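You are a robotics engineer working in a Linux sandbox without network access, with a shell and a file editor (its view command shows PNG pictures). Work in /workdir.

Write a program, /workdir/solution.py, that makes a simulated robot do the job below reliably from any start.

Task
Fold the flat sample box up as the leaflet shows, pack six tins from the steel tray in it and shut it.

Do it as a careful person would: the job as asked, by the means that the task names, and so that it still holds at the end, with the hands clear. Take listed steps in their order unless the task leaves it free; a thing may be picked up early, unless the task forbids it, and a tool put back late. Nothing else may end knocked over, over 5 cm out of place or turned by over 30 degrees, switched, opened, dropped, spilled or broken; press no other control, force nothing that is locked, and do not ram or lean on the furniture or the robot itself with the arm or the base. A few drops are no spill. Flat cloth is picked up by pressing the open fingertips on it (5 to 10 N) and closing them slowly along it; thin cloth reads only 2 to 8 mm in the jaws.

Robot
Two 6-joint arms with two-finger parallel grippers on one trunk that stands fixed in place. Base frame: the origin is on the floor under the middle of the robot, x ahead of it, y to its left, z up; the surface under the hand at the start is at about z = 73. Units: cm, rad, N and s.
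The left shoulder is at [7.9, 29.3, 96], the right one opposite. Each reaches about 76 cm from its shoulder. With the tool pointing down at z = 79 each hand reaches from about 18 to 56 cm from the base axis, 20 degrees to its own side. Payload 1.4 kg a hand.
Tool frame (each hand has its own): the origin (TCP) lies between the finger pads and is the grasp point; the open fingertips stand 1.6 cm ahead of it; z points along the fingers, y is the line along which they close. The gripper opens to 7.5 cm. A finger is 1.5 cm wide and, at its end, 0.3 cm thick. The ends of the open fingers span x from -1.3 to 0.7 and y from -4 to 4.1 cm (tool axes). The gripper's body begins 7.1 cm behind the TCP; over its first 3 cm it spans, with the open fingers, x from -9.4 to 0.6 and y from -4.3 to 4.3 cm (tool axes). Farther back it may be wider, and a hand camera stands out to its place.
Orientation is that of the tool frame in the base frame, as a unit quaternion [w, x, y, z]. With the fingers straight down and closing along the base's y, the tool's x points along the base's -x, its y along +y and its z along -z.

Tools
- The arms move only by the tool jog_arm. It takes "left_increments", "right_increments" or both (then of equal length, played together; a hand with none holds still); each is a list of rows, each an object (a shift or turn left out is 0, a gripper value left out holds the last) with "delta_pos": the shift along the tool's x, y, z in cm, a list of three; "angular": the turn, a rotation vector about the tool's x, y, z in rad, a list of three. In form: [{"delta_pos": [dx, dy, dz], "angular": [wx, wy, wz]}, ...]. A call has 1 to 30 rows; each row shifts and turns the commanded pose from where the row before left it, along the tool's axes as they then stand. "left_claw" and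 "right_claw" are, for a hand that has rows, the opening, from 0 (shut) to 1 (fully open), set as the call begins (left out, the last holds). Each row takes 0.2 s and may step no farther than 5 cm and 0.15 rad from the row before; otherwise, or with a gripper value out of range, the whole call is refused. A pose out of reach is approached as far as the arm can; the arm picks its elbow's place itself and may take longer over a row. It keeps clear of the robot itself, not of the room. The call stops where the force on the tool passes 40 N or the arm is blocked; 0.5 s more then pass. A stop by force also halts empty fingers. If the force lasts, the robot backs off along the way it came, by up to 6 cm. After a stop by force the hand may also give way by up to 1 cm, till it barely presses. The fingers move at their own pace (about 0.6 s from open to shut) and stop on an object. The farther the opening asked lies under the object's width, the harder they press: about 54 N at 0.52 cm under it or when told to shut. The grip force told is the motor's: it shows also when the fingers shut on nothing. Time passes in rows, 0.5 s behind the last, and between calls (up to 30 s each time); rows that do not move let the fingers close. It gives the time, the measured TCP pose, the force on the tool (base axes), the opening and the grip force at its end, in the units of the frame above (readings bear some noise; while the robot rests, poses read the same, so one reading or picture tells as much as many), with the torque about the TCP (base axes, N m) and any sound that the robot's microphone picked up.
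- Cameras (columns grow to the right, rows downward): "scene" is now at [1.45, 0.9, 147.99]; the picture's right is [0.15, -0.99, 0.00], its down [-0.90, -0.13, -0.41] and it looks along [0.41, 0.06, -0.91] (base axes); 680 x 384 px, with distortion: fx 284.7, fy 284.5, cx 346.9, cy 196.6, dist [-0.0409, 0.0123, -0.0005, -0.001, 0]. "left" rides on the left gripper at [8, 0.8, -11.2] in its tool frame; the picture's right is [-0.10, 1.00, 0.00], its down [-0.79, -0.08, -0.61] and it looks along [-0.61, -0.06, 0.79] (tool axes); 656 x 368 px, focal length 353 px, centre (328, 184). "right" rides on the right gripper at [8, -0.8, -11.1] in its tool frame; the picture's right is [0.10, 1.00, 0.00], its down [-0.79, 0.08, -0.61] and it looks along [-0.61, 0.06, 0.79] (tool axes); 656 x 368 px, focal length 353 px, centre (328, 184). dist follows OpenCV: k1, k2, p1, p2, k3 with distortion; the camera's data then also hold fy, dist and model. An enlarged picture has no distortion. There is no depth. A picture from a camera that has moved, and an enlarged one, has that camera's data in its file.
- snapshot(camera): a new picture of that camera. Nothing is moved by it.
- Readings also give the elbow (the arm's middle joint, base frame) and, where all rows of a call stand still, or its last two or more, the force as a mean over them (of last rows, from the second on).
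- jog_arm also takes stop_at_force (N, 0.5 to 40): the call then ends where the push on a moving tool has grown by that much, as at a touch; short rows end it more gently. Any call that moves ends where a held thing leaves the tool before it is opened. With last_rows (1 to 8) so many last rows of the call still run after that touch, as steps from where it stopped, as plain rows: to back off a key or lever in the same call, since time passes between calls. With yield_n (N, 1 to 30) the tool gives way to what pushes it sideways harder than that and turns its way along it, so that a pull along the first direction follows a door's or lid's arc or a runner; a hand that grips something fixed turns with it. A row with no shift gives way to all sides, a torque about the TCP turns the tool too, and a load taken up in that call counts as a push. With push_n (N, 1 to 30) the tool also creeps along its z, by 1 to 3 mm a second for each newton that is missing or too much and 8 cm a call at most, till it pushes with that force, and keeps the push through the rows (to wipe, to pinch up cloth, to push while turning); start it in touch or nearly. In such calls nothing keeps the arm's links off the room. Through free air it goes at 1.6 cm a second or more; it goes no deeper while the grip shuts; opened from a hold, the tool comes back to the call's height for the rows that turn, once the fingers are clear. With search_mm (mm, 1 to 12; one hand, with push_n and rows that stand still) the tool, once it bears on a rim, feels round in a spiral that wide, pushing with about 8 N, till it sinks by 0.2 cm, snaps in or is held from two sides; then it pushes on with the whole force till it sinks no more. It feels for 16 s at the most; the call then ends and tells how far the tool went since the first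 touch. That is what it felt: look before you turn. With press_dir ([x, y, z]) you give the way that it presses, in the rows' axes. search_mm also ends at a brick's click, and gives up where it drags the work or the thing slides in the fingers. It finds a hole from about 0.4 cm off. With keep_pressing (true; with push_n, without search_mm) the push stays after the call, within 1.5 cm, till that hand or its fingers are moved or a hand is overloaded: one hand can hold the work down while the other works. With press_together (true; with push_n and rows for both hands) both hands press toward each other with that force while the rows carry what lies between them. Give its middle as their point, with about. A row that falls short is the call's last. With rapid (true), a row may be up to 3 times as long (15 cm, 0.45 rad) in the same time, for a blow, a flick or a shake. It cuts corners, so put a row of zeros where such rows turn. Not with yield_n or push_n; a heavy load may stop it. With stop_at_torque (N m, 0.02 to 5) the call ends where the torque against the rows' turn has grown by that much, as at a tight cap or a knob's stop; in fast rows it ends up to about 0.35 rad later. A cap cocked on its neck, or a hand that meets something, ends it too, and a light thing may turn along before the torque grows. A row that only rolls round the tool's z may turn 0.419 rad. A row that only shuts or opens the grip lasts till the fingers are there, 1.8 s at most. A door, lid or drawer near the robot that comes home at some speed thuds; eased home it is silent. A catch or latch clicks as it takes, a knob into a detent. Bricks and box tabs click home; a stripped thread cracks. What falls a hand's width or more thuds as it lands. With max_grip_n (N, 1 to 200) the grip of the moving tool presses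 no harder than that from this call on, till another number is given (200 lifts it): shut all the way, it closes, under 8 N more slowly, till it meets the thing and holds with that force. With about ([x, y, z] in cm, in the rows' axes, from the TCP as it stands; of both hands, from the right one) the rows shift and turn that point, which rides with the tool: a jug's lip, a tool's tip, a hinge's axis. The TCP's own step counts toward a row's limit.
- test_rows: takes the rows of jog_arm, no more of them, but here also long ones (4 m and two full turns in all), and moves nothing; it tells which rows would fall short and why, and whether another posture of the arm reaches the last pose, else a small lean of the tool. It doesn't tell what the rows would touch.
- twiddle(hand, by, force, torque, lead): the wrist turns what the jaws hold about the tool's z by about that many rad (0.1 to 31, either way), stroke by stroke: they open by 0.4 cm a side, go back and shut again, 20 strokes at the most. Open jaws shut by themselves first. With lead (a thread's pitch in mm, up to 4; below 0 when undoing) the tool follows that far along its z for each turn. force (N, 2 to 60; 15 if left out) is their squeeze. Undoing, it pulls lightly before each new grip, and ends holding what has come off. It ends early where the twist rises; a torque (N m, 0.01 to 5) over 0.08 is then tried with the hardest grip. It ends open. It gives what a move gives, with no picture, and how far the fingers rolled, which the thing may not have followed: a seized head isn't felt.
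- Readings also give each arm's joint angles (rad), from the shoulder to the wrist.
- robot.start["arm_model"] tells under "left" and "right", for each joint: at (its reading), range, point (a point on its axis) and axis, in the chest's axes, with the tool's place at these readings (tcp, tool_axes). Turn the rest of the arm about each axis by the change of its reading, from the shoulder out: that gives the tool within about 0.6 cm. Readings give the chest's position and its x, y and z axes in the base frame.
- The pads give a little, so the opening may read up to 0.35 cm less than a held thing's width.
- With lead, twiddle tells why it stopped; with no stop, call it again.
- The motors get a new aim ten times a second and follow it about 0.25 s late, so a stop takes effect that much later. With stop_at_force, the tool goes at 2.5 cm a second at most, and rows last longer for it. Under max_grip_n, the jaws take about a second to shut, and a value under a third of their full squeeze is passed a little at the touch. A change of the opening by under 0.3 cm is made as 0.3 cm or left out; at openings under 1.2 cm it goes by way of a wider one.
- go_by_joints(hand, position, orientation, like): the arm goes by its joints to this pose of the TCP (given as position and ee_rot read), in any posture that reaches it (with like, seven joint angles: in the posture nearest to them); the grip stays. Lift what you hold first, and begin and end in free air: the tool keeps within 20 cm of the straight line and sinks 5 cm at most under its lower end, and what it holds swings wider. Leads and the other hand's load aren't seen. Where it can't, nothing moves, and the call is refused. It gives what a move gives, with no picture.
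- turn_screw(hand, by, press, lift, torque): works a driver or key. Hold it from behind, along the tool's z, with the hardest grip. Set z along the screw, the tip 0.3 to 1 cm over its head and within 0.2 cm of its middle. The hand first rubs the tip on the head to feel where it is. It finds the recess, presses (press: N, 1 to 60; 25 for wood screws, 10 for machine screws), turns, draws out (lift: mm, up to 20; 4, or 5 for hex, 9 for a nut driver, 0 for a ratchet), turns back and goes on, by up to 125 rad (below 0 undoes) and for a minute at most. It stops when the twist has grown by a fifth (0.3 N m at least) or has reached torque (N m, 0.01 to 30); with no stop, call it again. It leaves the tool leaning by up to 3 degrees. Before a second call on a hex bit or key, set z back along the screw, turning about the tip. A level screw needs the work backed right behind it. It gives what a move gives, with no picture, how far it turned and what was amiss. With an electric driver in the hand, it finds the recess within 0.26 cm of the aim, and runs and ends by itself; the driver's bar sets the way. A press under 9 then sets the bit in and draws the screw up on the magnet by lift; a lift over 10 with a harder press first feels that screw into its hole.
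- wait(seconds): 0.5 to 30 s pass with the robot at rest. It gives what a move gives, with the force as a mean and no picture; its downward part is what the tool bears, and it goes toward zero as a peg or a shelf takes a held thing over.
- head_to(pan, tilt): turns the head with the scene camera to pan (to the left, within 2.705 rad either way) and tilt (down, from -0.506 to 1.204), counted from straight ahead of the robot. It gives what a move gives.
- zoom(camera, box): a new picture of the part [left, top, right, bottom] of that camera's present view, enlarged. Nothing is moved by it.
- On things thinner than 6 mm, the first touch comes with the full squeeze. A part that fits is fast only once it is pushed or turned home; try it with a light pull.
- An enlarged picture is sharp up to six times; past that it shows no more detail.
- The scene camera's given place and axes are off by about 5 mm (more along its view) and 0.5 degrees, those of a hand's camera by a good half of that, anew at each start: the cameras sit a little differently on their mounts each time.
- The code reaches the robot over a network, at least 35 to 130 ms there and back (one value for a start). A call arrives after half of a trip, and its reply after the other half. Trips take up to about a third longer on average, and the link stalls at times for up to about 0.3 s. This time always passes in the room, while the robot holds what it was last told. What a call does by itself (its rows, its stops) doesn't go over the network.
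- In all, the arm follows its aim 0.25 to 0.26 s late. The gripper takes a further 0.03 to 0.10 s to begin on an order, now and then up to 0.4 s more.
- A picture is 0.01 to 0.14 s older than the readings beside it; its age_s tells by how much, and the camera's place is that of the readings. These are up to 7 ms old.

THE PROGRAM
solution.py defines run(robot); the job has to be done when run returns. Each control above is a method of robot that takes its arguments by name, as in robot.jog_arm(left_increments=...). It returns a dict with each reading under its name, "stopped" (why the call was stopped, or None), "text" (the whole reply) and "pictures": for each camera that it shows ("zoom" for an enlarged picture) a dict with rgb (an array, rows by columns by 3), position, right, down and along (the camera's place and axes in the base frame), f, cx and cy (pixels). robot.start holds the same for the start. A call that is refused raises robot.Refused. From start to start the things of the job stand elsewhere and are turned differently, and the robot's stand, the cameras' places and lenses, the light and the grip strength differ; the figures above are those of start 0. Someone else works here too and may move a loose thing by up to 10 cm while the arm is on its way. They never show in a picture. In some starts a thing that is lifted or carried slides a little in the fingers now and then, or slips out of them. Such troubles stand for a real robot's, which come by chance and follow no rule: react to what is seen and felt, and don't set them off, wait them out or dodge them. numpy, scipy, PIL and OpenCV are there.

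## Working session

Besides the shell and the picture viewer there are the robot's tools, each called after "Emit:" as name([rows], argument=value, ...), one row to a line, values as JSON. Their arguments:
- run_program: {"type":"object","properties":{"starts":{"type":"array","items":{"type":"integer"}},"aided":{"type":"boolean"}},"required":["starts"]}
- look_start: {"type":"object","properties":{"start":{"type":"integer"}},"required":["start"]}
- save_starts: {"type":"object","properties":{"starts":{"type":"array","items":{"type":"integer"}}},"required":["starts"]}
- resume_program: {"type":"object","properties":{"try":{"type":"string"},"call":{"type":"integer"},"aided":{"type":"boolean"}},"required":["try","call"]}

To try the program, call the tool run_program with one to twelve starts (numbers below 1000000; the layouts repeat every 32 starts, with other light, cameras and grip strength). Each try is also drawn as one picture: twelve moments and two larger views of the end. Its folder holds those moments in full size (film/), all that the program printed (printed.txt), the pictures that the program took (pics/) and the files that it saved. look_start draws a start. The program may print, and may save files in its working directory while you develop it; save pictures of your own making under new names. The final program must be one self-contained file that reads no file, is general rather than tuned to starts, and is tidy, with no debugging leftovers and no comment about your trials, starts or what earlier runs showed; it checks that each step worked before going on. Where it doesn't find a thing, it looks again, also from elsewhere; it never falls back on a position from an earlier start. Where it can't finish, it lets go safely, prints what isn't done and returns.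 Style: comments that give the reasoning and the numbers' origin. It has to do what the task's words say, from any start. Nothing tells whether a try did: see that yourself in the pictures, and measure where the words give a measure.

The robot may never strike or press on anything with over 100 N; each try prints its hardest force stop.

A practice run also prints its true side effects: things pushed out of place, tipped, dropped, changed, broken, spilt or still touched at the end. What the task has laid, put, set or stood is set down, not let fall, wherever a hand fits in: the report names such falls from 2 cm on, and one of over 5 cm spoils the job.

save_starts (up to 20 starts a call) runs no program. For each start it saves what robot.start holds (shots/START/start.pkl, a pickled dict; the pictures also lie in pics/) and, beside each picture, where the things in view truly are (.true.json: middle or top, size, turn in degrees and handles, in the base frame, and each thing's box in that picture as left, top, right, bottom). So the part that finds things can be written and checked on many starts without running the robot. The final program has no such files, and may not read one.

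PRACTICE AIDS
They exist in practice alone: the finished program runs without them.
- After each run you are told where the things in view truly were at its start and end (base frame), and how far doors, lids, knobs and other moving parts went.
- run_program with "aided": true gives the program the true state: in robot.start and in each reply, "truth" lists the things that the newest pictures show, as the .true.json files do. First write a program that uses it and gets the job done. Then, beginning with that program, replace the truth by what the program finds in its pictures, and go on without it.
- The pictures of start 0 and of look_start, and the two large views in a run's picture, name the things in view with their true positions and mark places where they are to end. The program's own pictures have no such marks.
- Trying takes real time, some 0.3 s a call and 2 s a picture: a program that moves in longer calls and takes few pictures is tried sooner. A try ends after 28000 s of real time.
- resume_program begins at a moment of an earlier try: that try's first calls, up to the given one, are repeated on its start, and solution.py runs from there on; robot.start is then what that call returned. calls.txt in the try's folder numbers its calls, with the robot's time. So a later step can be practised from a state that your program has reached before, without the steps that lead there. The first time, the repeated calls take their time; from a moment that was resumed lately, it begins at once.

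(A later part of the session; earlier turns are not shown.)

```bash
cd /workdir; cat dev/src/a_geom.py dev/src/b_card.py
```

```text
import cv2
import numpy as np
from scipy.spatial.distance import cdist
from scipy.spatial.transform import Rotation

X, Y, Z = np.eye(3)
rad, deg = np.radians, np.degrees


def unit(v):
    v = np.asarray(v, float)
    return v / np.linalg.norm(v, axis=-1, keepdims=True)


def rot(v):
    """Rotation matrix of a rotation vector."""
    angle = float(np.linalg.norm(v))
    if angle < 1e-12:
        return np.eye(3)
    x, y, z = np.asarray(v) / angle
    k = np.array([[0, -z, y], [z, 0, -x], [-y, x, 0]])
    return np.eye(3) + np.sin(angle) * k + (1 - np.cos(angle)) * k @ k


def rotvec(m):
    return Rotation.from_matrix(m).as_rotvec()


def frame(r=np.eye(3), p=(0, 0, 0)):
    t = np.eye(4)
    t[:3, :3], t[:3, 3] = r, p
    return t


def inverse(t):
    return frame(t[:3, :3].T, -t[:3, :3].T @ t[:3, 3])


def apply(t, points):
    return np.asarray(points, float) @ t[:3, :3].T + t[:3, 3]


def turn_about(point, v):
    """The rigid motion that turns by the rotation vector v about a point."""
    r = rot(v)
    return frame(r, point - r @ point)


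def axes(z, x_hint):
    """Tool axes with the fingers along z and x as near to x_hint as can be."""
    z = unit(z)
    x = unit(x_hint - z * (z @ np.asarray(x_hint, float)))
    return np.column_stack([x, np.cross(z, x), z])


# ---------------------------------------------------------------- the card
# Box frame: the origin is under the middle of the floor panel, v (its y) runs
# toward the front wall, u (its x) toward the "far" side, z up. The net was
# measured in rectified, enlarged pictures of the flat box (cm).
CARD = 0.3
SIDE_U, SIDE_TOP = 9.65, 14.62
EAR_V, WALL_V = 7.33, 7.66
RIM_V, INNER_V, INNER_END = 12.56, 13.24, 17.9
WING_U, FLAP_V, FLAP_END = 9.21, -26.9, -31.1
TIN_RADIUS, TIN_HEIGHT = 2.3, 2.2


class Slab:
    """A convex outline between two heights."""

    def __init__(self, outline, low, high):
        self.outline, self.low, self.high = np.array(outline, float), low, high
        self.ends = np.roll(self.outline, -1, axis=0)
        along = unit(self.ends - self.outline)
        area = np.sum(self.outline[:, 0] * self.ends[:, 1] - self.outline[:, 1] * self.ends[:, 0])
        self.normals = np.sign(area) * np.column_stack([along[:, 1], -along[:, 0]])
        self.offsets = np.sum(self.outline * self.normals, 1)

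    def outside(self, points):
        """How far points lie outside the outline."""
        return (points[..., :2] @ self.normals.T - self.offsets).max(-1)

    def distance(self, points):
        side, over = self.outside(points), np.maximum(self.low - points[..., 2], points[..., 2] - self.high)
        return np.where((side > 0) & (over > 0), np.hypot(side, over), np.maximum(side, over))


class Drum(Slab):
    """The body of a tin that stands upright."""

    def __init__(self, middle):
        self.middle, self.low, self.high = middle, middle[2] - TIN_HEIGHT / 2, middle[2] + TIN_HEIGHT / 2

    def outside(self, points):
        return np.linalg.norm(points[..., :2] - self.middle[:2], axis=-1) - TIN_RADIUS


class Panel(Slab):
    """A rigid piece of the net, hinged to its parent along a crease."""

    def __init__(self, parent, pivot, outward, outline, creases):
        super().__init__(outline, 0, CARD)
        self.parent = parent
        self.pivot = np.array([*pivot, CARD / 2])
        self.outward = np.array([*outward, 0.0])
        self.axis = np.cross(self.outward, Z)  # a positive turn lifts the panel
        self.cuts = [cut for i, cut in enumerate(zip(self.outline, self.ends, self.normals)) if i not in creases]


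def build_net():
    def band(w0, v0, w1, v1):
        return [(w0, v0), (w1, v1), (-w1, v1), (-w0, v0)]

    net = {"floor": Panel(None, (0, 0), (1, 0), band(SIDE_U, -WALL_V, SIDE_U, WALL_V), (0, 1, 2, 3))}
    net["front"] = Panel("floor", (0, WALL_V), (0, 1), band(9.87, WALL_V, 9.87, RIM_V), (1, 3))
    net["rim"] = Panel("front", (0, RIM_V), (0, 1), band(9.45, RIM_V, 9.4, INNER_V), (1, 3))
    net["inner"] = Panel("rim", (0, INNER_V), (0, 1), band(9.4, INNER_V, 9.08, INNER_END), (1, 3))
    net["back"] = Panel("floor", (0, -WALL_V), (0, -1), band(9.72, -WALL_V, 9.72, -RIM_V), (1, 3))
    net["lid"] = Panel("back", (0, -RIM_V), (0, -1), band(9.3, -RIM_V, 9.3, FLAP_V), (0, 1, 2, 3))
    net["flap"] = Panel("lid", (0, FLAP_V), (0, -1), band(8.8, FLAP_V, 7.55, FLAP_END), (3,))
    wing = [(WING_U, -13.35), (10.1, -13.55), (10.7, -13.95), (11.8, -15.05), (12.6, -16.3),
            (13.35, -17.8), (13.35, -24.75), (WING_U, -26.45)]
    for name, s in (("far", 1), ("near", -1)):
        side = [(SIDE_U, -EAR_V), (SIDE_TOP, -EAR_V), (SIDE_TOP, EAR_V), (SIDE_U, EAR_V)]
        net[name] = Panel("floor", (s * SIDE_U, 0), (s, 0), np.multiply(side, (s, 1)), (0, 2, 3))
        ear = [(10.05, EAR_V), (14.43, EAR_V), (14.43, 11.15), (13.4, 13.15), (10.05, 13.15)]
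        for end, e in (("front", 1), ("back", -1)):
            net[f"{name} {end} ear"] = Panel(name, (0, e * EAR_V), (0, e), np.multiply(ear, (s, e)), (0,))
        net[f"{name} wing"] = Panel("lid", (s * WING_U, 0), (s, 0), np.multiply(wing, (s, 1)), (7,))
    # The inner wall's free edge carries two tabs, and the floor two slots for them.
    for a, b, v in ((-9.08, -7.3, INNER_END), (-6.9, -3.8, 18.2), (-3.4, 3.4, INNER_END),
                    (3.8, 6.9, 18.2), (7.3, 9.08, INNER_END)):
        net["inner"].cuts.append((np.array([a, v]), np.array([b, v]), np.array([0.0, 1.0])))
    for s in (1, -1):
        for v, n in ((6.7, 1.0), (7.2, -1.0)):
            net["floor"].cuts.append((np.array([s * 3.7, v]), np.array([s * 7.0, v]), np.array([0.0, n])))
    return net


NET = build_net()
CREASES = [name for name in NET if name != "floor"]


def panel_frames(angles, base=np.eye(4)):
    """For each panel, the motion that takes it from the flat net to its place."""
    frames = {"floor": base}
    for name in CREASES:
        panel = NET[name]
        frames[name] = frames[panel.parent] @ turn_about(panel.pivot, rad(angles.get(name, 0.0)) * panel.axis)
    return frames


def cut_samples(pitch=0.5):
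    """Points on the cut edges, on both faces: panel, place, outward direction, face's normal."""
    rows = []
    for k, panel in enumerate(NET.values()):
        for a, b, n in panel.cuts:
            count = max(1, int(np.linalg.norm(b - a) / pitch))
            for t in (np.arange(count) + 0.5) / count:
                for z, face in ((CARD, 1), (0, -1)):
                    rows.append([k, *(a + t * (b - a)), z, *n, 0, 0, 0, face])
    rows = np.array(rows)
    return rows[:, 0].astype(int), rows[:, 1:4], rows[:, 4:7], rows[:, 7:10]


CUT_PANEL, CUT_POINT, CUT_OUT, CUT_FACE = cut_samples()
```

```bash
cd /workdir; cat dev/src/c_view.py dev/src/d_arm.py
```

```text
# ---------------------------------------------------------------- pictures
class View:
    """One picture, with its camera's pose (camera to base) and lens."""

    def __init__(self, camera, picture):
        self.camera = camera
        self.rgb = np.asarray(picture["rgb"], np.float32)
        r = np.column_stack([picture["right"], picture["down"], picture["along"]])
        self.pose = frame(Rotation.from_matrix(r).as_matrix(), picture["position"])
        self.focal = np.array([picture["f"], picture.get("fy", picture["f"])])
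        self.centre = np.array([picture["cx"], picture["cy"]]) - 0.5  # as array indices
        self.dist = np.array(picture.get("dist", np.zeros(5)), float)
        self.size = np.array(self.rgb.shape[1::-1])
        smooth = cv2.GaussianBlur(self.rgb, (0, 0), 0.7)
        # Green minus red is linear in a mixed pixel, so it places an edge truly;
        # divided by the brightness it tells card (0.2) from wood (-0.07) and greys (0).
        self.excess = smooth[..., 1] - smooth[..., 0]
        self.level = smooth[..., 1] + smooth[..., 0] + 10
        self.hidden = np.zeros(self.excess.shape, np.uint8)

    def project(self, points, pose=None):
        local = apply(inverse(self.pose if pose is None else pose), points)
        xy = np.clip(local[..., :2] / np.maximum(local[..., 2:], 1e-2), -3, 3)
        if self.dist.any():
            k1, k2, p1, p2, k3 = self.dist
            x, y = xy[..., 0], xy[..., 1]
            r2 = x * x + y * y
            gain = 1 + r2 * (k1 + r2 * (k2 + r2 * k3))
            xy = np.stack([x * gain + 2 * p1 * x * y + p2 * (r2 + 2 * x * x),
                           y * gain + p1 * (r2 + 2 * y * y) + 2 * p2 * x * y], -1)
        return xy * self.focal + self.centre

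    def onto_plane(self, pixels, height):
        """Where the rays through these pixels meet a level plane."""
        xy = (np.asarray(pixels, float).reshape(-1, 2) - self.centre) / self.focal
        if self.dist.any():
            xy = cv2.undistortPoints(xy[:, None], np.eye(3), self.dist)[:, 0]
        rays = np.column_stack([xy, np.ones(len(xy))]) @ self.pose[:3, :3].T
        eye = self.pose[:3, 3]
        return eye + rays * ((height - eye[2]) / np.minimum(rays[:, 2:], -1e-3))

    @staticmethod
    def sample(image, pixels):
        at = np.asarray(pixels, np.float32)
        flat = at.reshape(-1, at.shape[-2], 2)
        values = cv2.remap(image, flat[..., 0], flat[..., 1], cv2.INTER_LINEAR, borderMode=cv2.BORDER_REPLICATE)
        return values.reshape(at.shape[:-1] + image.shape[2:])

    def shows(self, pixels, margin=3):
        inside = np.all((pixels > margin) & (pixels < self.size - 1 - margin), -1)
        index = np.clip(pixels, 0, self.size - 1).astype(int)
        return inside & (self.hidden[index[..., 1], index[..., 0]] == 0)

    def hide(self, points, pose=None, grow=0):
        """Mark the picture of a convex body, given by its corners, as not telling anything."""
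        local = apply(inverse(self.pose if pose is None else pose), points)
        if (local[:, 2] > 1).sum() >= 3:
            hull = cv2.convexHull(self.project(points[local[:, 2] > 1], pose).astype(np.int32))
            cv2.fillConvexPoly(self.hidden, hull, 1)
            if grow:
                cv2.polylines(self.hidden, [hull], True, 1, 2 * grow)


GREEN = 0.09  # between the card's 0.2 and the 0.04 that a colour cast gives to grey


def first_panel_hit(frames, eye, targets):
    """For rays from the eye through the targets: the nearest panel's share of the way (inf: none)."""
    nearest = np.full(len(targets), np.inf)
    for name, panel in NET.items():
        back = inverse(frames[name])
        start, rays = apply(back, eye), (targets - eye) @ back[:3, :3].T
        face = CARD if start[2] > CARD / 2 else 0.0
        share = (face - start[2]) / np.where(np.abs(rays[:, 2]) < 1e-9, 1e-9, rays[:, 2])
        hit = (share > 0) & (panel.outside(start + share[:, None] * rays) < 0)
        nearest = np.where(hit, np.minimum(nearest, share), nearest)
    return nearest


def place_cuts(frames, index):
    stack = np.array(list(frames[name] for name in NET))[CUT_PANEL[index]]
    turn = stack[:, :3, :3]
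    return [np.einsum("nij,nj->ni", turn, CUT_POINT[index]) + stack[:, :3, 3],
            np.einsum("nij,nj->ni", turn, CUT_OUT[index]), np.einsum("nij,nj->ni", turn, CUT_FACE[index])]


def visible_cuts(view, pose, frames):
    """The cut edges at which this view should show green turning into something else.

    Gives their indices, pixels and outward directions in the picture. The cut
    itself is brown, so an edge shows against other card too if the cut faces the eye.
    """
    index = np.arange(len(CUT_PANEL))
    points, out, face = place_cuts(frames, index)
    eye = pose[:3, 3]
    sight = unit(eye - points)
    pixels = view.project(points, pose)
    keep = (np.sum(face * sight, 1) > 0.12) & view.shows(pixels)
    index, points, out, face, sight, pixels = (a[keep] for a in (index, points, out, face, sight, pixels))
    along = unit(view.project(points + 0.05 * np.cross(out, face), pose) - pixels + 1e-9)
    normal = np.column_stack([along[:, 1], -along[:, 0]])
    normal *= np.sign(np.sum(normal * (view.project(points + 0.05 * out, pose) - pixels), 1))[:, None]
    distance = np.linalg.norm(eye - points, axis=1)
    pixel_size = distance / view.focal[0]
    unblocked = first_panel_hit(frames, eye, points - 0.1 * out) > 1 - 0.25 / distance
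    cut_shows = CARD * np.sum(out * sight, 1) > 1.6 * pixel_size
    beside = points + (normal @ pose[:3, :2].T) * np.maximum(3 * pixel_size, 0.12)[:, None]
    on_table = np.isinf(first_panel_hit(frames, eye, beside))
    keep = unblocked & (cut_shows | on_table)
    return index[keep], pixels[keep], normal[keep]


def edge_strength(view, pixels, normal, reach):
    """Along each normal, at every pixel within reach: how clearly green ends there (0 to 1)."""
    steps = np.arange(-reach - 3, reach + 4)
    line = pixels[:, None] + steps[None, :, None] * normal[:, None]
    excess, level = view.sample(view.excess, line), view.sample(view.level, line)
    inner = (excess[:, :-6] + excess[:, 1:-5]) / (level[:, :-6] + level[:, 1:-5])
    fall = (excess[:, 2:-4] - excess[:, 4:-2]) / np.minimum(level[:, 1:-5], 400)
    outer = np.minimum(excess[:, 4:-2] / level[:, 4:-2], excess[:, 5:-1] / level[:, 5:-1])
    good = (inner > GREEN) & (outer < 0.7 * inner) & view.shows(line[:, 1:-5]) & view.shows(line[:, 5:-1])
    return np.where(good, np.maximum(fall, 0), 0.0)


def find_edges(view, pixels, normal, reach):
    """The nearest clear end of the green along each normal, each within its reach: pixels, or nan."""
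    if not len(pixels):
        return np.zeros(0)
    widest = int(np.ceil(reach.max())) + 1
    strength = edge_strength(view, pixels, normal, widest)
    peak = (strength[:, 1:-1] >= strength[:, :-2]) & (strength[:, 1:-1] >= strength[:, 2:]) & (strength[:, 1:-1] > 0.035)
    offsets = np.arange(-widest + 1, widest)
    share = np.abs(offsets) / reach[:, None]
    merit = np.where(peak & (share <= 1), np.minimum(strength[:, 1:-1], 0.1) * np.exp(-2 * share ** 2), 0)
    best = merit.argmax(1)
    rows = np.arange(len(best))
    a, b, c = strength[rows, best], strength[rows, best + 1], strength[rows, best + 2]
    fine = np.where((a > 0) & (c > 0), 0.5 * (a - c) / np.minimum(a - 2 * b + c, -1e-6), 0)
    return np.where(merit.max(1) > 0, offsets[best] + fine, np.nan)



# ---------------------------------------------------------------- the arms
# Link sizes (cm) and joint ranges (rad) are those of robot.start["arm_model"].
# The left arm is the mirror image of the right one.
SIGN = {"left": -1, "right": 1}
SHOULDER_OUT, SHOULDER_Z, UPPER_ARM, FOREARM, FOREARM_BEND, WRIST_LINK = 2.0, 96.0, 26.4, 25.22, 0.2403, 7.39
WRIST_TO_TCP = np.array([4.41, 0.0, 16.63])
JOINT_LOW = np.array([-2.583, -1.536, 0.035, -1.536, 0.035, -2.059])
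JOINT_HIGH = np.array([3.019, 2.059, 3.054, 1.536, 3.107, 2.059])


def arm_base(hand):
    return np.array([6.0, -30.0 * SIGN[hand], 0.0])


def arm_chain(hand, q):
    """The tool's pose for six joint angles, and each joint's point and axis."""
    s = SIGN[hand]
    plane = rot(Z * s * q[0])
    out, across = plane[:, 0], plane[:, 1]
    points = [arm_base(hand), arm_base(hand) + SHOULDER_OUT * out + SHOULDER_Z * Z]
    for length, slope in ((UPPER_ARM, q[1]), (FOREARM, q[1] + q[2] - FOREARM_BEND), (WRIST_LINK, sum(q[1:4]))):
        points.append(points[-1] + length * (np.sin(slope) * out + np.cos(slope) * Z))
    wrist = plane @ rot(Y * sum(q[1:4])) @ rot(X * s * (q[4] - np.pi / 2))
    r = wrist @ rot(Z * s * q[5])
    joint_axes = [s * Z, across, across, across, s * wrist[:, 0], s * wrist[:, 2]]
    return frame(r, points[-1] + r @ WRIST_TO_TCP), np.array(points + points[-1:]), np.array(joint_axes)


def arm_angles(hand, poses):
    """Elbow-up joint angles for tool poses (any number), and the room left to the nearest joint limit."""
    s = SIGN[hand]
    r = poses[..., :3, :3]
    wrist = poses[..., :3, 3] - r @ WRIST_TO_TCP - arm_base(hand)
    bearing = np.arctan2(wrist[..., 1], wrist[..., 0])
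    c, n = np.cos(bearing)[..., None], np.sin(bearing)[..., None]
    out, across = c * r[..., 0, :] + n * r[..., 1, :], c * r[..., 1, :] - n * r[..., 0, :]
    pitch = np.arctan2(out[..., 2], r[..., 2, 2]) % (2 * np.pi)
    far = np.hypot(wrist[..., 0], wrist[..., 1]) - SHOULDER_OUT - WRIST_LINK * np.sin(pitch)
    up = wrist[..., 2] - SHOULDER_Z - WRIST_LINK * np.cos(pitch)
    cosine = (far ** 2 + up ** 2 - UPPER_ARM ** 2 - FOREARM ** 2) / (2 * UPPER_ARM * FOREARM)
    bend = np.arccos(np.clip(cosine, -1, 1))
    lean = np.arctan2(far, up) - np.arctan2(FOREARM * np.sin(bend), UPPER_ARM + FOREARM * np.cos(bend))
    q = np.stack([s * bearing, lean, bend + FOREARM_BEND, pitch - lean - bend - FOREARM_BEND,
                  np.pi / 2 - s * np.arcsin(np.clip(across[..., 2], -1, 1)),
                  s * np.arctan2(across[..., 0], across[..., 1])], -1)
    room = np.minimum(q - JOINT_LOW, JOINT_HIGH - q).min(-1)
    return q, np.minimum(room, np.where(cosine < 1, 0.5 * bend - 0.1, -0.1 - 3 * (cosine - 1)))


# The hand in its tool frame, from the robot's description and its outline in the
# hand cameras. A finger's cross sections: z, x from, x to, thickness.
FINGER = ((1.6, -0.6, 0.7, 0.28), (-1.4, -4.1, 0.7, 0.8), (-6.2, -9.4, 0.7, 2.5))
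TIP, OPEN = 1.6, 7.5  # the fingertips' lead over the TCP, and the widest opening


def box_corners(x, y, z):
    return np.array([[a, b, c] for a in x for b in y for c in z], float)


def finger_pieces(opening):
    """The corners of each finger's two convex halves."""
    pieces = []
    for side in (1, -1):
        rings = [box_corners((x0, x1), side * (opening / 2 + np.array([0, thick])), (z,)) for z, x0, x1, thick in FINGER]
        pieces += [np.vstack(rings[:2]), np.vstack(rings[1:])]
    return pieces


def hand_pieces(opening):
    half = max(4.6, opening / 2 + 2.6)
    return finger_pieces(opening) + [box_corners((-9.4, 0.9), (-half, half), (-6.4, -10.1))]


WRIST_PIECES = [box_corners((-7.6, -1.2), (-3.2, 3.2), (-10, -20)),  # the gripper's motor
                box_corners((5.5, 10.8), (-3, 3), (-10, -14.8)),  # the camera
                box_corners((-2, 7), (-1.3, 1.3), (-12, -15))]  # its stalk


def link_piece(a, b, radius):
    return np.vstack([p + box_corners(*[(-radius, radius)] * 3) * 0.85 for p in (a, b)])


def arm_pieces(hand, q, opening):
    """Convex pieces that cover the whole arm, in the base frame."""
    tool, points, _ = arm_chain(hand, q)
    links = [link_piece(a, b, r) for a, b, r in zip(points[1:4], points[2:5], (6, 5, 4.5))]
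    return [apply(tool, piece) for piece in hand_pieces(opening) + WRIST_PIECES] + links


def sag(hand, q):
    """How far the joints give under the arm's weight, beyond their mean (degrees).

    Hand-camera views of a known object give 0.25 and 0.6 degrees per N m at the
    elbow and the wrist; the masses (kg) need only be rough for that.
    """
    tool, points, joint_axes = arm_chain(hand, q)
    loads = ((1.0, (points[2] + points[3]) / 2), (0.4, points[4]), (0.8, apply(tool, [-3.5, 0, -10])))
    torque = [sum(0.0981 * m * joint_axes[j] @ np.cross(at - points[j], -Z) for m, at in loads[j - 2:]) for j in (2, 3)]
    return np.array([0, 0, 0.25 * (torque[0] - 4.0), 0.6 * (torque[1] - 0.7), 0, 0])
```

```bash
cd /workdir; cat dev/src/e_world.py dev/src/e_zroom.py
```

```text
# ---------------------------------------------------------------- what is where
TABLE_Z = 73.0
HANDS = ("left", "right")


def blocks(**sizes):
    ends = np.cumsum(list(sizes.values()))
    return {name: np.arange(end - size, end) for (name, size), end in zip(sizes.items(), ends)}


# The state, in cm and degrees. A joint truly stands at its reading plus a fixed
# offset plus a small play that changes as it moves; a mount is a camera's error.
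SLOT = blocks(box=6, creases=len(CREASES), scene_mount=6, left_offset=6, left_play=6, left_mount=6,
              right_offset=6, right_play=6, right_mount=6)
SLOT.update({name: SLOT["creases"][[k]] for k, name in enumerate(CREASES)})
PLAY = np.array([0.12, 0.12, 0.15, 0.3, 0.3, 0.2])
# The hand cameras' places in their tool frames; the pictures' own are noisy.
LENS = {hand: frame(Rotation.from_matrix(np.array([[0.098 * s, -0.787, -0.609], [0.995, 0.078 * s, 0.059 * s],
                                                   [0, -0.612, 0.791]])).as_matrix(), [8.0, -0.79 * s, -11.2])
        for hand, s in SIGN.items()}


def carried_by(crease):
    """For each panel: does it turn with this crease?"""
    def hangs(name):
        return name is not None and (name == crease or hangs(NET[name].parent))
    return np.array([hangs(name) for name in NET])


CARRIED = {name: carried_by(name) for name in CREASES}


def twists(pose_of, x, slots):
    """How a pose moves (shift at the origin, turn) per unit of each of these state values."""
    back, result = inverse(pose_of(x)), []
    for k in slots:
        nudged = x.copy()
        nudged[k] += 1e-4
        d = (pose_of(nudged) @ back) / 1e-4
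        result.append([*d[:3, 3], d[2, 1], d[0, 2], d[1, 0]])
    return np.array(result).T


class World:
    """A Kalman filter over the box, its creases, and the errors of arms and cameras."""

    def __init__(self):
        spread = np.zeros(SLOT["right_mount"][-1] + 1)
        spread[SLOT["box"]] = 1
        spread[SLOT["creases"]] = 0.3
        spread[SLOT["scene_mount"]] = [0.5, 0.5, 0.8, 0.5, 0.5, 0.5]
        for hand in HANDS:
            spread[SLOT[hand + "_offset"]] = [1.0, 1.3, 1.5, 3.0, 2.0, 2.0]
            spread[SLOT[hand + "_play"]] = PLAY
            spread[SLOT[hand + "_mount"]] = [0.2, 0.2, 0.25, 0.3, 0.3, 0.3]
        self.x, self.cov = np.zeros(len(spread)), np.diag(spread ** 2)
        self.joints, self.opening = {}, {}

    def assume(self, name, value, spread):
        """Forget what was known of a part of the state, and take this instead."""
        slots = SLOT[name]
        self.cov[slots, :] = self.cov[:, slots] = 0
        self.cov[slots, slots] = np.square(spread)
        self.x[slots] = value

    def doubt(self, name, spread):
        self.cov[SLOT[name], SLOT[name]] += np.square(spread)

    def spread(self, name):
        return np.sqrt(self.cov[SLOT[name], SLOT[name]])

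    def put_box(self, pose, shift=0.5, turn=2.0, loose=False):
        """The box is about at this pose: flat on the table, or loose in height and tilt."""
        yaw = np.arctan2(pose[1, 0], pose[0, 0])
        tilt = deg(rotvec(rot(-Z * yaw) @ pose[:3, :3]))[:2] if loose else (0, 0)
        self.assume("box", [*pose[:2, 3], pose[2, 3] - TABLE_Z if loose else 0, *tilt, deg(yaw)],
                    [shift, shift, shift if loose else 0.03, *[turn if loose else 0.1] * 2, turn])

    def note_readings(self, reply):
        for hand in HANDS:
            q = np.delete(reply[hand + "_joint angles"], 2)
            # The play is new after about half a radian of travel.
            keep = np.exp(-np.abs(q - self.joints.get(hand, q)) / 0.5)
            slots = SLOT[hand + "_play"]
            self.x[slots] *= keep
            self.cov[slots, :] *= keep[:, None]
            self.cov[:, slots] *= keep
            self.cov[slots, slots] += PLAY ** 2 * (1 - keep ** 2)
            self.joints[hand], self.opening[hand] = q, reply[hand + "_grip_width"]

    def box(self, x=None):
        b = (self.x if x is None else x)[SLOT["box"]]
        return frame(rot(Z * rad(b[5])) @ rot(rad([b[3], b[4], 0])), b[:3] + TABLE_Z * Z)

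    def angles(self, x=None):
        return dict(zip(CREASES, (self.x if x is None else x)[SLOT["creases"]]))

    def frames(self, x=None):
        return panel_frames(self.angles(x), self.box(x))

    def joint_error(self, hand, q, x):
        return rad(x[SLOT[hand + "_offset"]] + x[SLOT[hand + "_play"]] + sag(hand, q))

    def true_joints(self, hand, x=None):
        return self.joints[hand] + self.joint_error(hand, self.joints[hand], self.x if x is None else x)

    def tool(self, hand, x=None):
        """Where the tool truly is."""
        return arm_chain(hand, self.true_joints(hand, x))[0]

    def reading_for(self, hand, pose):
        """The pose to command for the tool to be truly at this one."""
        q = arm_angles(hand, pose)[0]
        return arm_chain(hand, q - self.joint_error(hand, q, self.x))[0] @ inverse(arm_chain(hand, q)[0]) @ pose

    def pose_for(self, hand, reading):
        q = arm_angles(hand, reading)[0]
        return arm_chain(hand, q + self.joint_error(hand, q, self.x))[0] @ inverse(arm_chain(hand, q)[0]) @ reading

    def camera(self, view, x=None):
        x = self.x if x is None else x
        mount = x[SLOT[view.camera + "_mount"]]
        if view.camera == "scene":
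            return frame(rot(rad(mount[3:])) @ view.pose[:3, :3], view.pose[:3, 3] + mount[:3])
        return self.tool(view.camera, x) @ LENS[view.camera] @ frame(rot(rad(mount[3:])), mount[:3])

    def view(self, camera, picture):
        """A picture taken at the last readings, with the arms masked out."""
        view = View(camera, picture)
        pose = self.camera(view)
        for hand in HANDS:
            pieces = arm_pieces(hand, self.true_joints(hand), self.opening[hand])
            for piece in pieces[:5] if hand == camera else pieces:
                view.hide(piece, pose, grow=12 if hand == camera else 3)
        return view

    def edge_slopes(self, view, x, index, normal):
        """Pixels of these edge points, and how they move along their normals with the state."""
        frames, pose = self.frames(x), self.camera(view, x)
        points = place_cuts(frames, index)[0]
        pixels = view.project(points, pose)
        pull = np.column_stack([np.sum((view.project(points + 0.01 * e, pose) - pixels) * normal, 1) / 0.01 for e in (X, Y, Z)])
        wrench = np.hstack([pull, np.cross(points, pull)])
        slope = np.zeros((len(index), len(x)))
        slope[:, SLOT["box"]] = wrench @ twists(self.box, x, SLOT["box"])
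        for name in CREASES:
            axis = rad(frames[name][:3, :3] @ NET[name].axis)
            twist = np.r_[np.cross(apply(frames[name], NET[name].pivot), axis), axis]
            slope[:, SLOT[name][0]] = (wrench @ twist) * CARRIED[name][CUT_PANEL[index]]
        slots = np.concatenate([SLOT[key] for key in SLOT if key.startswith(view.camera + "_")])
        slope[:, slots] = -wrench @ twists(lambda at: self.camera(view, at), x, slots)
        return pixels, slope

    def fit(self, views, start=None, rounds=9):
        """Move the state till the model's cut edges lie on those seen (iterated Kalman update).

        Each edge is looked for only as far off as the state's doubt allows, and
        counts the less the farther it lies from what the others say. Gives the
        new state, its covariance, and the edge points expected and found.
        """
        x = (self.x if start is None else start).copy()
        prior = np.linalg.inv(self.cov)
        cov = self.cov
        for turn in range(rounds):
            rows = []
            for view in views:
                index, _, normal = visible_cuts(view, self.camera(view, x), self.frames(x))
                pixels, slope = self.edge_slopes(view, x, index, normal)
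                doubt = np.sqrt(np.einsum("ij,jk,ik->i", slope, cov, slope))
                reach = np.clip(2.5 * doubt + 2.5, 3, 45)
                rows.append((index, find_edges(view, pixels, normal, reach), slope, reach))
            index, offset, slope, reach = (np.concatenate(column) for column in zip(*rows))
            expected, ok = index, ~np.isnan(offset)
            index, offset, slope, reach = index[ok], offset[ok], slope[ok], reach[ok]
            step = np.zeros(len(x))
            for scale in (0.6, 0.4, 0.3, 0.25, 0.25):
                # Neighbouring points share their errors, hence a noise of over a pixel.
                trust = 1 / (1 + ((slope @ step - offset) / (scale * reach)) ** 2) ** 2 / (0.6 * reach) ** 2
                weight = prior + slope.T @ (slope * trust[:, None])
                step = np.linalg.solve(weight, prior @ (self.x - x) + slope.T @ (trust * offset))
            x += step
            cov = np.linalg.inv(weight) + self.cov * 0.25 ** (turn + 1) * (turn < rounds - 3)
        return x, cov, expected, index[np.abs(slope @ step - offset) < 1.5]

    def update(self, views, start=None, share=0.6):
        """Take in what the views show, if enough of the expected edges are there."""
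        x, cov, expected, found = self.fit(views, start)
        good = len(found) >= max(12, share * len(expected))
        if good:
            self.x, self.cov = x, (cov + cov.T) / 2
        self.expected, self.found = expected, found
        return good


def top_view(view, pose, height, corner, size, pitch):
    """The pixels of a level grid: rows along x, columns along y."""
    grid = np.mgrid[:size[0], :size[1]].transpose(1, 2, 0) * pitch + corner
    pixels = view.project(np.dstack([grid, np.full(size, height)]), pose)
    return pixels, view.shows(pixels)


def find_blank(view, pose):
    """The flat blank's pose by its green shape, at any turn, and the share of it that shows."""
    pitch, corner, half = 0.5, np.array([-25.0, -100.0]), 70
    pixels, shown = top_view(view, pose, TABLE_Z + CARD, corner, (280, 400), pitch)
    green = view.sample(view.excess, pixels) / view.sample(view.level, pixels) > GREEN
    evidence = (np.where(green, 1, -1) * shown).astype(np.float32)
    grid = np.mgrid[-half:half + 1, -half:half + 1].transpose(1, 2, 0) * pitch
    outside = np.min([panel.outside(grid) for panel in NET.values()], 0)
    shape = np.where(outside < 0, 1, np.where(outside < 2, -1, 0)).astype(np.float32)
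    best = (-np.inf,)
    for yaw in range(-180, 180, 4):
        turned = cv2.warpAffine(shape, cv2.getRotationMatrix2D((half, half), yaw, 1), shape.shape)
        score = cv2.matchTemplate(evidence, turned, cv2.TM_CCORR)
        cell = np.unravel_index(score.argmax(), score.shape)
        best = max(best, (score[cell] / np.abs(shape).sum(), yaw, cell))
    score, yaw, cell = best
    return frame(rot(Z * rad(yaw)), [*(corner + (np.array(cell) + half) * pitch), TABLE_Z]), score


# ---------------------------------------------------------------- keeping clear
def finger_section(z):
    """A finger's slanted edge (x) and its thickness at this z."""
    zs, slanted, _, thick = np.array(FINGER[::-1]).T
    return np.interp(z, zs, slanted), np.interp(z, zs, thick)


def build_balls():
    """Balls that cover the hand: x, y, z, radius, room to keep, and which jaw carries them (or 0)."""
    balls = []
    for z in (1.45, 0.9, 0.3, -0.4, -1.2, -2.1, -3.1, -4.3, -5.6):
        slanted, thick = finger_section(z)
        radius = thick / 2
        for x in np.linspace(slanted + radius, 0.7 - radius, 2 + int((0.7 - slanted) / max(1.0, thick))):
            balls += [(x, side * radius, z, radius, 0.25 + 0.05 * (1.6 - z), side) for side in (1, -1)]
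    balls += [(x, y, -8.3, 1.9, 0.8, 0) for x in (-7.6, -5.3, -3.1, -0.9) for y in (-3, 0, 3)]
    balls += [(-4.4, 0, -12.5, 3.4, 1.2, 0), (-4.4, 0, -16.6, 4.3, 1.5, 0), (8.1, 0, -12.4, 3.5, 1.2, 0),
              (1, 0, -13.5, 1.7, 1.2, 0), (4, 0, -13.5, 1.7, 1.2, 0)]
    return np.array(balls)


HAND_BALLS = build_balls()
LINK_RADII = np.array([6, 6, 6, 6.5, 5.5, 5, 5, 5, 5])
RADII = np.r_[HAND_BALLS[:, 3], LINK_RADII]
KEEP = np.r_[HAND_BALLS[:, 4], np.full(len(LINK_RADII), 1.5)]
ON_FINGER = np.r_[HAND_BALLS[:, 5] != 0, np.zeros(len(LINK_RADII), bool)]
AT_TIP = np.r_[HAND_BALLS[:, 2] > 0, np.zeros(len(LINK_RADII), bool)]
ON_HAND = np.arange(len(RADII)) < len(HAND_BALLS)
# The robot stops its arms well short of each other and of its body; test_rows tells by how much.
APART = RADII + np.r_[np.where(HAND_BALLS[:-5, 5] != 0, 1.25, 1.5), 1.25, 3.5, 1, 1, 1, np.full(len(LINK_RADII), 2.1)]
BULKY = (RADII > 0.7) | (np.r_[HAND_BALLS[:, 2], LINK_RADII * 0] > 1)
ROBOT_BODY = [Slab([(-20, -52), (16.5, -52), (16.5, 52), (-20, 52)], 82.5, 91),  # the plate that carries the arms
              Slab([(-8, -8), (8, -8), (8, 8), (-8, 8)], 0, 160)]  # the trunk and the head's mast


def arm_balls(hand, poses, q, opening):
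    """The centres of the balls that cover hand and arm, for any number of poses."""
    local = HAND_BALLS[:, :3] + np.outer(HAND_BALLS[:, 5], Y) * opening / 2
    on_hand = np.einsum("...ij,nj->...ni", poses[..., :3, :3], local) + poses[..., None, :3, 3]
    out = np.stack([np.cos(q[..., 0]), SIGN[hand] * np.sin(q[..., 0]), 0 * q[..., 0]], -1)
    shoulder = arm_base(hand) + SHOULDER_OUT * out + SHOULDER_Z * Z
    lean, slope = q[..., 1:2], q[..., 1:2] + q[..., 2:3] - FOREARM_BEND
    elbow = shoulder + UPPER_ARM * (np.sin(lean) * out + np.cos(lean) * Z)
    wrist = elbow + FOREARM * (np.sin(slope) * out + np.cos(slope) * Z)
    links = [shoulder + t * (elbow - shoulder) for t in (0.25, 0.5, 0.75, 1)] + [elbow + t * (wrist - elbow) for t in np.linspace(0.2, 1, 5)]
    return np.concatenate([on_hand, np.stack(links, -2)], -2)


class Stage:
    """One moment of a move: the jaws' opening, the panels' places, and what the fingers may touch."""

    def __init__(self, opening, frames, touched=()):
        self.opening, self.frames, self.touched = opening, frames, touched


class Room:
    """The table's front edge and the things that stand about."""

    def __init__(self, edge, things):
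        self.edge, self.things = edge, things
        self.packed = []  # the middles of the tins in the box, in its frame
        self.table = Slab([(edge, -150), (200, -150), (200, 150), (edge, 150)], 0, TABLE_Z)

    def has_room_for(self, frames, gap):
        """Would the box lie safely on the table like this, and clear of the other things?"""
        outline = place_cuts(frames, np.arange(0, len(CUT_PANEL), 4))[0]
        floor = apply(frames["floor"], [[0, 0, 0], [0, -6, 0]])  # the lid draws the weight 6 cm back
        return floor[0, 0] > self.edge + 6 + gap and floor[1, 0] > self.edge + 3 + gap and \
            all(slab.distance(outline).min() > gap for slab in self.things.values())

    def places(self, best):
        """Poses for the box on the table, beginning with the best (x, y, yaw)."""
        grid = np.mgrid[36:51:2, -31:0:2, -15:36:10].reshape(3, -1).T
        away = np.abs((grid - best) / [2, 2, 8]).sum(1)
        return [frame(rot(Z * rad(yaw)), [x, y, TABLE_Z]) for x, y, yaw in grid[np.argsort(away)]]

    def spare(self, hand, poses, stages, other=None):
        """For each candidate's poses (one per stage): the least room to spare, in cm.

        A twentieth of a radian to a joint's limit counts as a centimetre. Other
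        holds the centres of the other arm's balls, in one or more of its poses.
        """
        q, room = arm_angles(hand, poses)
        steady = np.abs(np.diff(q, axis=1)).max((1, 2), initial=0) < 2.5
        spare = np.where(steady, 20 * room.min(1) - 1, -9.0)
        for k, stage in enumerate(stages):
            live = np.flatnonzero(spare > 0)
            balls = arm_balls(hand, poses[live, k], q[live, k], stage.opening)
            gaps = np.where(ON_FINGER & ("table" in stage.touched), 9, self.table.distance(balls))
            for slab in self.things.values():
                gaps = np.minimum(gaps, slab.distance(balls))
            for middle in self.packed:
                gap = Drum(apply(stage.frames["floor"], middle)).distance(balls)
                gaps = np.minimum(gaps, np.where(AT_TIP & ("tin" in stage.touched), 9, gap))
            for slab in ROBOT_BODY:
                gaps = np.minimum(gaps, np.where(ON_HAND, slab.distance(balls), 99))
            for name, panel in NET.items():
                gap = panel.distance(apply(inverse(stage.frames[name]), balls))
                gaps = np.minimum(gaps, np.where(ON_FINGER & (name in stage.touched), 9, gap))
            spare[live] = np.minimum(spare[live], (gaps - RADII - KEEP).min(1))
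            if other is not None and len(live) and (k == 0 or np.ptp(poses[live, k - 1:k + 1], axis=1).any()):
                theirs = other.reshape(-1, len(RADII), 3)[:, BULKY]
                apart = cdist(balls[:, BULKY].reshape(-1, 3), theirs.reshape(-1, 3)) - np.tile(APART[BULKY], len(theirs))
                spare[live] = np.minimum(spare[live], (apart.min(1).reshape(len(live), -1) - APART[BULKY]).min(1))
        return spare


def leanings(tilts, bearings=12, rolls=12):
    """Tool orientations: each tilt from straight down, toward every bearing, at every roll."""
    down = np.diag([-1.0, 1, -1])
    return np.array([rot(rad(tilt) * np.array([np.cos(b), np.sin(b), 0])) @ rot(Z * roll) @ down
                     for tilt in tilts for b in np.linspace(0, 2 * np.pi, bearings if tilt else 1, endpoint=False)
                     for roll in np.linspace(0, 2 * np.pi, rolls, endpoint=False)])


def slant(turns):
    return np.arccos(-turns[..., 2, 2].clip(-1, 1))


def frames_of(turns, places):
    poses = np.zeros(np.broadcast_shapes(turns.shape[:-2], np.shape(places)[:-1]) + (4, 4))
    poses[..., :3, :3], poses[..., :3, 3], poses[..., 3, 3] = turns, places, 1
    return poses


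def finger_edges(opening, sides=(1, -1)):
    """Points along the four long edges of the fingers, in the tool frame."""
    z = np.arange(1.6, -6.2, -0.25)
    slanted, thick = finger_section(z)
    return np.vstack([np.column_stack([x, side * (opening / 2 + y), z])
                      for side in sides for x in (slanted, 0 * z + 0.7) for y in (0 * z, thick)])


def touching(turns, place, name, point, face, opening=0.0, sides=(1, -1)):
    """Tool poses with the fingertips at a point of a panel, drawn back till they just touch it.

    Place is the panel's frame, and face is 1 for its upper face and -1 for its underside.
    Also gives how far up the finger the touch may come, if angles are off by 5 degrees.
    """
    tip = np.array([0, np.mean(sides) * (opening / 2 + 0.14), TIP])
    local = finger_edges(opening, sides) - tip
    edges = local @ np.swapaxes(place[:3, :3].T @ turns, 1, 2) + [*point, 0]
    depths = np.where(NET[name].outside(edges) < 0, -face * edges[..., 2], -9)
    up = -local[(depths - 0.09 * local[:, 2]).argmax(1), 2]
    seat = np.array([*point, CARD * (face > 0)]) + np.outer(face * np.maximum(depths.max(1), 0), Z)
    return frames_of(turns, apply(place, seat) - turns @ tip), up
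```

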